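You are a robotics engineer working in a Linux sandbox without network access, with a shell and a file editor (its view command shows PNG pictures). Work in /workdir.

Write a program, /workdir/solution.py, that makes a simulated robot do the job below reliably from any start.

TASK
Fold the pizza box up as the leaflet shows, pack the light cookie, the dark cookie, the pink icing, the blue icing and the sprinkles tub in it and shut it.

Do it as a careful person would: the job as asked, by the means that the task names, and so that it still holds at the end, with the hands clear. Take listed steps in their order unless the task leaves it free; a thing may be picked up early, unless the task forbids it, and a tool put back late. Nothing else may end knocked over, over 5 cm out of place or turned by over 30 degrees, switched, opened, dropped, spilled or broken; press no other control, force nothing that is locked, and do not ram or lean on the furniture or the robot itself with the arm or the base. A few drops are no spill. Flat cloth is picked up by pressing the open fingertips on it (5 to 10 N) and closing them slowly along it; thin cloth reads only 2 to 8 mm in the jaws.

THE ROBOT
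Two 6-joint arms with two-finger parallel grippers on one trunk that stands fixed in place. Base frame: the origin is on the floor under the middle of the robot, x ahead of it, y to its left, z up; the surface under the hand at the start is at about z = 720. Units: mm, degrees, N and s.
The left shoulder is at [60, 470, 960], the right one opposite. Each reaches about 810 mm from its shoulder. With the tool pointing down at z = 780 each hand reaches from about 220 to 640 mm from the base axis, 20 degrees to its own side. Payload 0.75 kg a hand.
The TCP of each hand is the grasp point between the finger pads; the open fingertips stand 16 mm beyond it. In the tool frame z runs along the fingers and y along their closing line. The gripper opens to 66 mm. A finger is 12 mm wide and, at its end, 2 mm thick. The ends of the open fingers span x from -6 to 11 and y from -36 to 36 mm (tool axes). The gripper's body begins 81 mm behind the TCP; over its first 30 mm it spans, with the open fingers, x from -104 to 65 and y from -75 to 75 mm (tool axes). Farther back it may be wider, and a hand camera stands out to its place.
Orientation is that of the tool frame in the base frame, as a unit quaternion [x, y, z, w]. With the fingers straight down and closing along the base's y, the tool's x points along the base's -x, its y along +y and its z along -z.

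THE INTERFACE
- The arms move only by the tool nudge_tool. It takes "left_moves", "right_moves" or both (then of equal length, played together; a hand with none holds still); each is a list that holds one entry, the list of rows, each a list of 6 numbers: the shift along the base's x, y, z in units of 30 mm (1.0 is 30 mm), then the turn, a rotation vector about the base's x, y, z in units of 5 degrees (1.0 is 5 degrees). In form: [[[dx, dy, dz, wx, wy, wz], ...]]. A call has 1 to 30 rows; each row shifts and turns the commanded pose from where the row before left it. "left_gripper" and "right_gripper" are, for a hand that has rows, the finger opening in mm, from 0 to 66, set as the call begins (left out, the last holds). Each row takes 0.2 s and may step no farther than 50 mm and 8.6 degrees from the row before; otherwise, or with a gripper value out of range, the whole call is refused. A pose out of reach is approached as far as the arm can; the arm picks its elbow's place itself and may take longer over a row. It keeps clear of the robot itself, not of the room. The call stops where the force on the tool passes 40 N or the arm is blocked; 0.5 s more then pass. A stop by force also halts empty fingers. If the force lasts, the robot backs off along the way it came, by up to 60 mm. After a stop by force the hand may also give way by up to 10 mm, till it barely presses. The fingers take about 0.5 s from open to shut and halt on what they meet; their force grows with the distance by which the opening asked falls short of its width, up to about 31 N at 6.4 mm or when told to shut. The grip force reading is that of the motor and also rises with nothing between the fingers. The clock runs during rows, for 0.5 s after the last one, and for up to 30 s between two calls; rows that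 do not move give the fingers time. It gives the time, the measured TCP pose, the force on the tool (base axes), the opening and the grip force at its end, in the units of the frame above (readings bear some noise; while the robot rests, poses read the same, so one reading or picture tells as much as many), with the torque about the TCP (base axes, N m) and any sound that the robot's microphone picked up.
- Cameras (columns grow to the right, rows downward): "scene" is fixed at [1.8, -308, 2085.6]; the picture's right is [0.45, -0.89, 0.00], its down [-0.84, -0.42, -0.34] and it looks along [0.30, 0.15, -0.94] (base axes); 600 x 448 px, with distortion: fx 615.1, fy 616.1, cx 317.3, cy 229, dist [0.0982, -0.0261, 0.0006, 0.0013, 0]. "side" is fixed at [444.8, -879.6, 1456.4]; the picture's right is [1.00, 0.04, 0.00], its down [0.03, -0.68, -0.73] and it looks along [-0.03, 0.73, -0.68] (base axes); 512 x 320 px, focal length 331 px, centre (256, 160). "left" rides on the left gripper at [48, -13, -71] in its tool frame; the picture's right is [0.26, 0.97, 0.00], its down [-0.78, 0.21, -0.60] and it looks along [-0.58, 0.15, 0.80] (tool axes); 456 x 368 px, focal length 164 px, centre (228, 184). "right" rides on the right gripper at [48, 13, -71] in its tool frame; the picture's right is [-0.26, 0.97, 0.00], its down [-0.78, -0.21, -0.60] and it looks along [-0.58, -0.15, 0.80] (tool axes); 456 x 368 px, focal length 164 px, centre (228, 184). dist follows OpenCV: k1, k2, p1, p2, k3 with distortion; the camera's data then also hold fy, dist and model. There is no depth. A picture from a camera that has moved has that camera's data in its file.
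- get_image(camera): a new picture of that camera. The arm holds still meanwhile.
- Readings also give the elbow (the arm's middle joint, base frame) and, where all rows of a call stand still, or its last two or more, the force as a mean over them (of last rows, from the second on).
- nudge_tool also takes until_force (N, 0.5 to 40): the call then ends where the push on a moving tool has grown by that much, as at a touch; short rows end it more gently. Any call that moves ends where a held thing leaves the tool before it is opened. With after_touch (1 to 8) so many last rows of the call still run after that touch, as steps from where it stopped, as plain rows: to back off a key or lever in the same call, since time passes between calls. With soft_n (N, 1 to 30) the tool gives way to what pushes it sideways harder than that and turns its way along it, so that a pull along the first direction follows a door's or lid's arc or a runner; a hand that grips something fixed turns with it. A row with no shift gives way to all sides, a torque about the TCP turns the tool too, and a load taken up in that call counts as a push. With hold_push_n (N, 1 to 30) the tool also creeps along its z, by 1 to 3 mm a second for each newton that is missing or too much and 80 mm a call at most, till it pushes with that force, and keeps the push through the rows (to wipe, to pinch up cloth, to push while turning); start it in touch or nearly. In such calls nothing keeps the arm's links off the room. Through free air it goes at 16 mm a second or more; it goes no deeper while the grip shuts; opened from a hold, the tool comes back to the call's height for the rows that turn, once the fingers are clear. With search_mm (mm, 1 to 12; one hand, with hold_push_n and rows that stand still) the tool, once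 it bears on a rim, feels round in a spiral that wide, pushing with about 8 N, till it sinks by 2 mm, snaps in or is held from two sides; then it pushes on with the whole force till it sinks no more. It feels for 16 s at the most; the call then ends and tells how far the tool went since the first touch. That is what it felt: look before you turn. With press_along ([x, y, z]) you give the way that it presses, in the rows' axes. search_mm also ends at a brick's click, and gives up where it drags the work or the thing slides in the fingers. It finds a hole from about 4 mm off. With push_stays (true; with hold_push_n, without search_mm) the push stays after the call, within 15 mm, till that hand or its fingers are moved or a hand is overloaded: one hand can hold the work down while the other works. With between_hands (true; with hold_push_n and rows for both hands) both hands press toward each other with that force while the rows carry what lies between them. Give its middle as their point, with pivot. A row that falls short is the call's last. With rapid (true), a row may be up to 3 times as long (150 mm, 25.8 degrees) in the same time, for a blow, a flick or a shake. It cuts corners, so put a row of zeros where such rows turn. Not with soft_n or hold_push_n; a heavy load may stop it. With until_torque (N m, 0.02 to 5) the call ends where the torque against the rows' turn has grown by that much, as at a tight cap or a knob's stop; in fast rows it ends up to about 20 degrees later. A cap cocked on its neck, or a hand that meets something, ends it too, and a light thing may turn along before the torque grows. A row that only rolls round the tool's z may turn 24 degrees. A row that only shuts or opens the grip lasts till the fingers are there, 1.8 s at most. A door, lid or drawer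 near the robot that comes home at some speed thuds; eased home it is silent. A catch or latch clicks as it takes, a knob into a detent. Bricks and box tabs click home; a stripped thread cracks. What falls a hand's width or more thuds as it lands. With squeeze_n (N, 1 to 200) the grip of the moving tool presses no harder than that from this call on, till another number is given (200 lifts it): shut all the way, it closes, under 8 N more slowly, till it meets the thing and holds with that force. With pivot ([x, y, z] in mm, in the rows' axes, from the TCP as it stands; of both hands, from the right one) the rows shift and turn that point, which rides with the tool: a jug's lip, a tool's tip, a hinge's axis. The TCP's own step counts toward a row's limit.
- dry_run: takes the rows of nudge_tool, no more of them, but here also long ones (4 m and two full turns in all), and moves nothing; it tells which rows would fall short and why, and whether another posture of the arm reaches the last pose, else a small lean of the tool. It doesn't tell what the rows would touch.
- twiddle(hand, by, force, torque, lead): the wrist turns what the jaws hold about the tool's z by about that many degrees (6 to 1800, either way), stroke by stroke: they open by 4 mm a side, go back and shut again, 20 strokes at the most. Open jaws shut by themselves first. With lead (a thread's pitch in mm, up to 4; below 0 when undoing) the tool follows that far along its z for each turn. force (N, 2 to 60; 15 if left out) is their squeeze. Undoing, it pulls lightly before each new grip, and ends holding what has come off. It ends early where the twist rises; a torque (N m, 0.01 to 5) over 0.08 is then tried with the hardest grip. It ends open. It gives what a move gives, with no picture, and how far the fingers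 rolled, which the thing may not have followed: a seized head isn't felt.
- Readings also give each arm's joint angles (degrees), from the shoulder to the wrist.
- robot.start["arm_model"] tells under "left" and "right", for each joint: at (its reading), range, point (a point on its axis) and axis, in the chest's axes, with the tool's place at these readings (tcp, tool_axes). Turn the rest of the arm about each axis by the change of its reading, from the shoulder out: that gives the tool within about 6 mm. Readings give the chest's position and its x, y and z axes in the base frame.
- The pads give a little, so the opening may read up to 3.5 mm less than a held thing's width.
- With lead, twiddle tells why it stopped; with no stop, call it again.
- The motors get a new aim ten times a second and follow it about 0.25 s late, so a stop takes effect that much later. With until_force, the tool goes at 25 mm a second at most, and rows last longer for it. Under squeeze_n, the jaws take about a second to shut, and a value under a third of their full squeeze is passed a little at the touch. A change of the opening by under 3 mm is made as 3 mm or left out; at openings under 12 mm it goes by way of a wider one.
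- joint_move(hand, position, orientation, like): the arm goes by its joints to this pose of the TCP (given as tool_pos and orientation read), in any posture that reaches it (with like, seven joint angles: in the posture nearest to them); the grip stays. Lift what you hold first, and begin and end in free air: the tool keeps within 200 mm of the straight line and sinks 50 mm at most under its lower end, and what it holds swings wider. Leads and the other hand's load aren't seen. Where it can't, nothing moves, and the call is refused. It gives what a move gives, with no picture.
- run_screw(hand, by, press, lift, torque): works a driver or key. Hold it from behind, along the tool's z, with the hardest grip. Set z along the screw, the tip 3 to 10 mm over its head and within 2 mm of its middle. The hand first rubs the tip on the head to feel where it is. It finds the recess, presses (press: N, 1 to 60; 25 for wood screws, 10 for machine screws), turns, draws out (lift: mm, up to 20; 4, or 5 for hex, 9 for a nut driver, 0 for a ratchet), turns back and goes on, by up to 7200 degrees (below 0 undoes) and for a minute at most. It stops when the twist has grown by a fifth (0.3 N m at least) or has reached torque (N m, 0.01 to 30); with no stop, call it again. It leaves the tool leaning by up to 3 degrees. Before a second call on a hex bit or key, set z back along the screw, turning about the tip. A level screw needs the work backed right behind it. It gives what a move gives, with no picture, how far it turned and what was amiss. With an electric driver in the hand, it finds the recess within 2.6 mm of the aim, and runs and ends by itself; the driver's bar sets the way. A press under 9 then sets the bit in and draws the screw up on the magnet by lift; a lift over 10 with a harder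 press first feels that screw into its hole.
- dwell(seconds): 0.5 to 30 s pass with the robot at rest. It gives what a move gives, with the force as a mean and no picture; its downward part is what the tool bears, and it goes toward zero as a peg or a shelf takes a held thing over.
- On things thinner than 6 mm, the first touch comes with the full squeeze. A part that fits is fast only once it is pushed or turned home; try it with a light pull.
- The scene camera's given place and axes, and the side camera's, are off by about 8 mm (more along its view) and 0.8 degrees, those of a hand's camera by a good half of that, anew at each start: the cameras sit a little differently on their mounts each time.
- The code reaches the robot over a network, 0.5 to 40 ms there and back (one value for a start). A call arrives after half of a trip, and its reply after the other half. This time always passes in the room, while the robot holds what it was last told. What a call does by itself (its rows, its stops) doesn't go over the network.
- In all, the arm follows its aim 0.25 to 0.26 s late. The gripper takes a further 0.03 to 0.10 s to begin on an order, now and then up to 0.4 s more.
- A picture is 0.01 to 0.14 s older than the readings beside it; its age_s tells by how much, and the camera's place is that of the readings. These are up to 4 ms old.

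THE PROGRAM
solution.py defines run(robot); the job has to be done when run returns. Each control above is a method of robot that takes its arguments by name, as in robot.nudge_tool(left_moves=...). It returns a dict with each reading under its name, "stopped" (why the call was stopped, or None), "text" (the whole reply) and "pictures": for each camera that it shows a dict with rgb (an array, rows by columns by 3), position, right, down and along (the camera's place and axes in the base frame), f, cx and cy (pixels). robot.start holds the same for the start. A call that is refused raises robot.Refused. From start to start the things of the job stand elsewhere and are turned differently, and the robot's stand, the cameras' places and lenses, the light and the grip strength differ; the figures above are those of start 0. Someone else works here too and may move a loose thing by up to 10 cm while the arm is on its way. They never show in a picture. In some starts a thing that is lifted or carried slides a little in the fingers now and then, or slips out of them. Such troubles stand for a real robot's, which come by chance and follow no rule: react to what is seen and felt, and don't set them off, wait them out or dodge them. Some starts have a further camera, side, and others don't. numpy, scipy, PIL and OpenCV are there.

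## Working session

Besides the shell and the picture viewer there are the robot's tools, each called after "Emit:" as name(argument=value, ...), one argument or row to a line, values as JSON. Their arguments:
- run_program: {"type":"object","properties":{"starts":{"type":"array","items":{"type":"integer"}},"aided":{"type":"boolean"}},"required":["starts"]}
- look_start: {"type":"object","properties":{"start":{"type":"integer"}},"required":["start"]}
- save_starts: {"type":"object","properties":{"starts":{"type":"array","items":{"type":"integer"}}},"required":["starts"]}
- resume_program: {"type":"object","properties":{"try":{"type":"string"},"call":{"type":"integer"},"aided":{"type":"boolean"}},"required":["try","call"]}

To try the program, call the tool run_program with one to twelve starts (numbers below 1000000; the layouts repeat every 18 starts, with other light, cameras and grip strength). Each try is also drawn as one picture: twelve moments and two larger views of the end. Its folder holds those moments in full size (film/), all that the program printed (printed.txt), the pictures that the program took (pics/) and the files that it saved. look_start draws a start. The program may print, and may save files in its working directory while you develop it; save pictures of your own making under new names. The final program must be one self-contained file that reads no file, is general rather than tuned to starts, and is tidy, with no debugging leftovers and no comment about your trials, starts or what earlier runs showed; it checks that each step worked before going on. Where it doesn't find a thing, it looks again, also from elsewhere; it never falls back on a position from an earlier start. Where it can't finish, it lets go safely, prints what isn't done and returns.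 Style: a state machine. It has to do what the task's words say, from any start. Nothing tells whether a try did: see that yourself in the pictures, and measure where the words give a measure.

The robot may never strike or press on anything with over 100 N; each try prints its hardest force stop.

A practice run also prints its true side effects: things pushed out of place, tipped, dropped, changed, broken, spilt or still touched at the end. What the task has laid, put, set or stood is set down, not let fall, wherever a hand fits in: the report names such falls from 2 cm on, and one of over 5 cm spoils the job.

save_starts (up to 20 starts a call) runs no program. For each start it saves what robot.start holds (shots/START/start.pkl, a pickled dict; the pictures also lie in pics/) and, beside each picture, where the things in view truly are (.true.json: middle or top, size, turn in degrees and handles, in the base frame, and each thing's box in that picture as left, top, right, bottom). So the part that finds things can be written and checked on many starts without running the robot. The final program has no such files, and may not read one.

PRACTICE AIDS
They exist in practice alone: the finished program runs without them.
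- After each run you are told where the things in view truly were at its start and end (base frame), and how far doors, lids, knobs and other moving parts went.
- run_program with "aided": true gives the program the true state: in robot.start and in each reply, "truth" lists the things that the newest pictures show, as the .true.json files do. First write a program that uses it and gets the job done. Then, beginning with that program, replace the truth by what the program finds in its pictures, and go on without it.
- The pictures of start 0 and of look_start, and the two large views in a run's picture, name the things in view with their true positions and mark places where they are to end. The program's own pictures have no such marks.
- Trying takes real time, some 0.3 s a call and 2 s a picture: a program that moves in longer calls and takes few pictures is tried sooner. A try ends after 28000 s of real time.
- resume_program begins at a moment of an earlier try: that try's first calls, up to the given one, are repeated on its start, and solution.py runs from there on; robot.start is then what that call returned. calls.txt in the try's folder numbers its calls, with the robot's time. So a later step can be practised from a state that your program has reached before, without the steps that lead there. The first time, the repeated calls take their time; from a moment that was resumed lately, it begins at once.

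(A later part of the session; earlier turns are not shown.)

```bash
cd /workdir && cat src/*.py | cmp - solution.py && echo same && cat tmp/ends.py && python3 tmp/ends.py 102; ls runs | grep '^102' ; ls runs/102_start170 runs/102_start170/film; ls runs/102_start170/pics | tail -30
```

```text
same
import sys,glob,cv2,numpy as np
ims=[]
for D in sorted(sum([glob.glob('/workdir/runs/%s*'%a) for a in sys.argv[1:]],[])):
    im=cv2.imread(D+'/film.png')[640:960,190:560].copy(); cv2.putText(im,D.split('/')[-1],(4,16),0,.55,(255,255,255),2); ims.append(im)
while len(ims)%4: ims.append(ims[0]*0)
cv2.imwrite('/workdir/tmp/ends.png',np.vstack([np.hstack(ims[k:k+4]) for k in range(0,len(ims),4)]))
102_start162
102_start163
102_start164
102_start165
102_start166
102_start167
102_start168
102_start169
102_start170
102_start171
102_start172
102_start173
runs/102_start170:
calls.txt
film
film.png
pics
printed.txt
solution.py

runs/102_start170/film:
00_0s.png
01_524s.png
02_680s.png
03_899s.png
04_1018s.png
05_1128s.png
06_1190s.png
07_1260s.png
08_1303s.png
09_1357s.png
10_1430s.png
11_1460s.png
836_scene.json
836_scene.png
837_scene.json
837_scene.png
840_scene.json
840_scene.png
847_scene.json
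847_scene.png
850_scene.json
850_scene.png
855_scene.json
855_scene.png
883_right.json
883_right.png
886_right.json
886_right.png
888_scene.json
888_scene.png
889_scene.json
889_scene.png
892_scene.json
892_scene.png
899_right.json
899_right.png
902_right.json
902_right.png
904_scene.json
904_scene.png
905_scene.json
905_scene.png
```

View /workdir/tmp/ends.png

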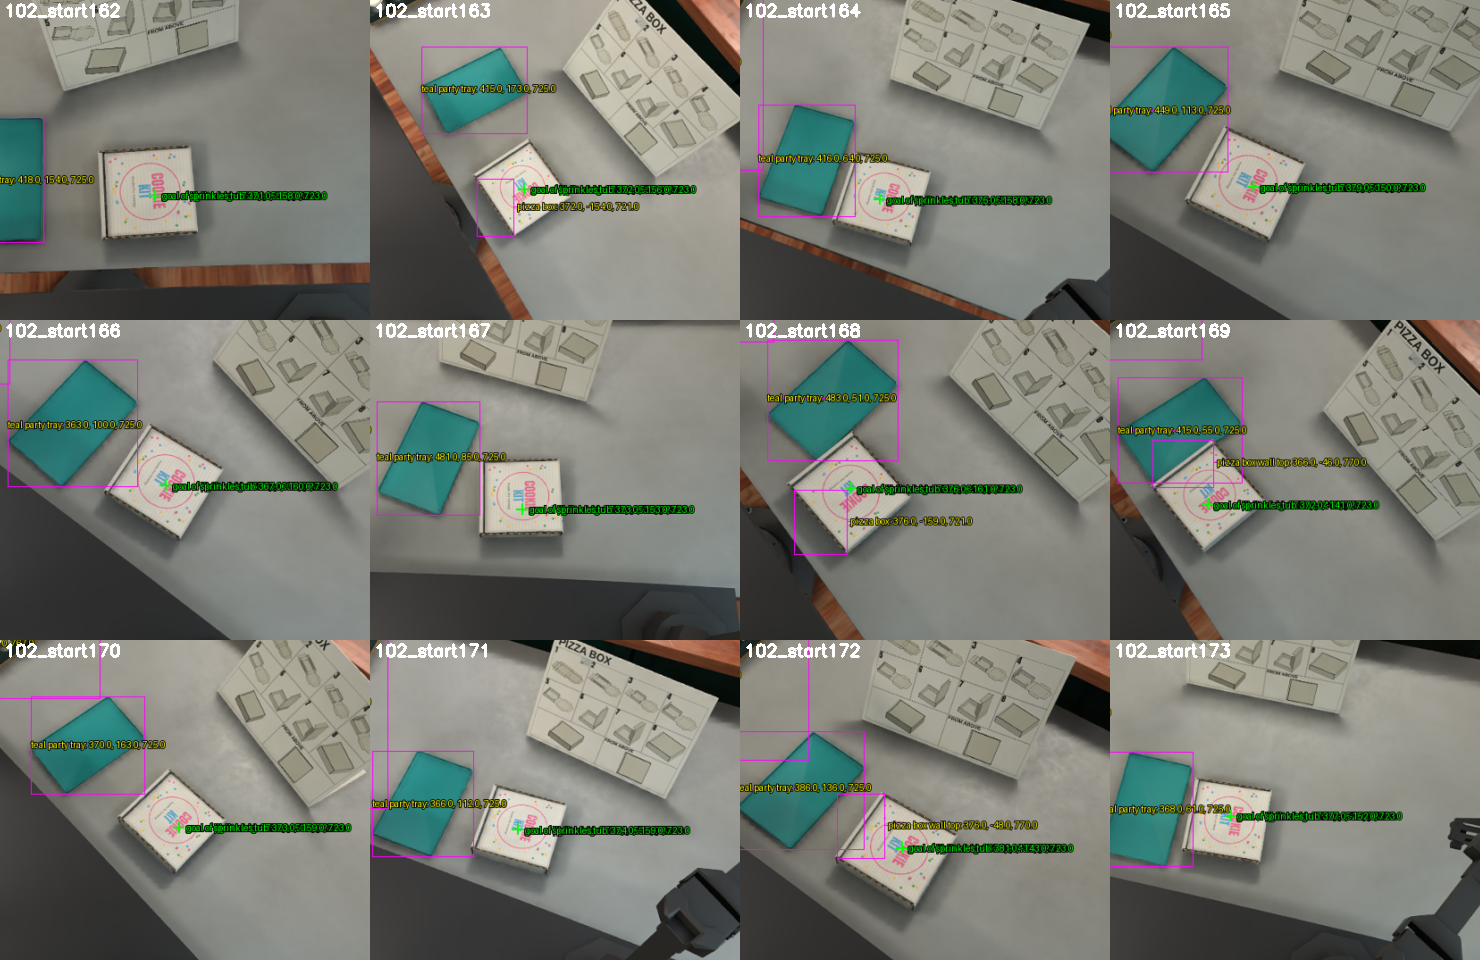

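View /workdir/runs/102_start170/film.png

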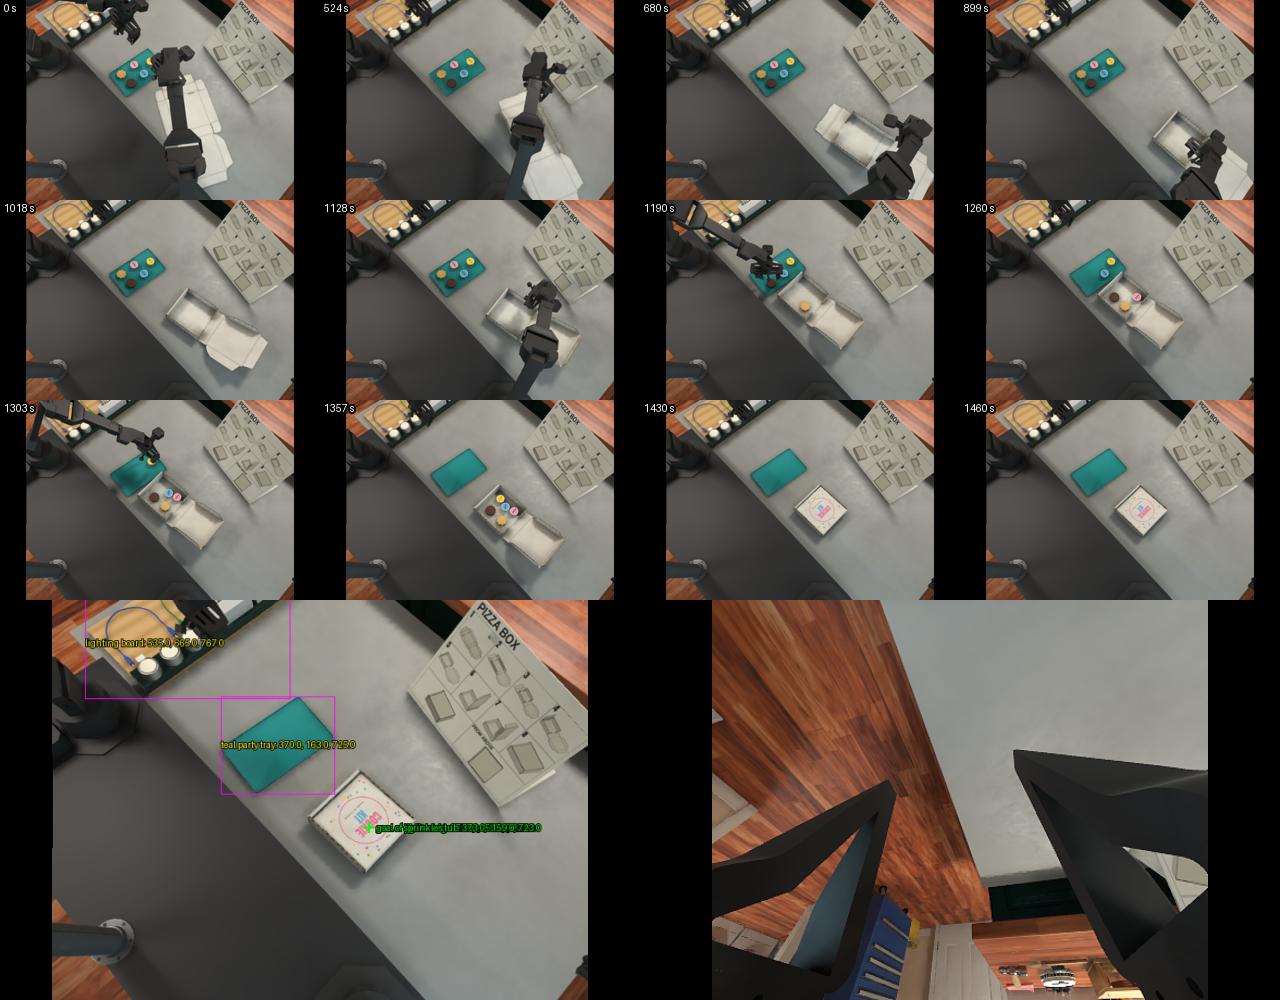

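```bash
cd /workdir && cat runs/102_start170/printed.txt; ls runs/102_start170/pics | grep scene.png | tr '\n' ' '
```

```text
000_scene.png 003_scene.png 086_scene.png 101_scene.png 104_scene.png 112_scene.png 115_scene.png 123_scene.png 126_scene.png 151_scene.png 154_scene.png 175_scene.png 178_scene.png 199_scene.png 202_scene.png 219_scene.png 222_scene.png 239_scene.png 242_scene.png 265_scene.png 268_scene.png 287_scene.png 290_scene.png 310_scene.png 313_scene.png 330_scene.png 333_scene.png 340_scene.png 343_scene.png 347_scene.png 349_scene.png 351_scene.png 353_scene.png 355_scene.png 367_scene.png 370_scene.png 374_scene.png 376_scene.png 378_scene.png 380_scene.png 392_scene.png 395_scene.png 399_scene.png 401_scene.png 403_scene.png 405_scene.png 407_scene.png 419_scene.png 422_scene.png 426_scene.png 428_scene.png 430_scene.png 432_scene.png 444_scene.png 447_scene.png 463_scene.png 466_scene.png 482_scene.png 486_scene.png 509_scene.png 512_scene.png 547_scene.png 550_scene.png 555_scene.png 558_scene.png 574_scene.png 577_scene.png 584_scene.png 587_scene.png 592_scene.png 611_scene.png 614_scene.png 621_scene.png 624_scene.png 629_scene.png 648_scene.png 651_scene.png 656_scene.png 673_scene.png 674_scene.png 678_scene.png 685_scene.png 686_scene.png 689_scene.png 718_scene.png 719_scene.png 722_scene.png 746_scene.png 747_scene.png 750_scene.png 774_scene.png 775_scene.png 778_scene.png 802_scene.png 803_scene.png 806_scene.png 836_scene.png 837_scene.png 840_scene.png 847_scene.png 850_scene.png 855_scene.png 888_scene.png 889_scene.png 892_scene.png 904_scene.png 905_scene.png 
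```

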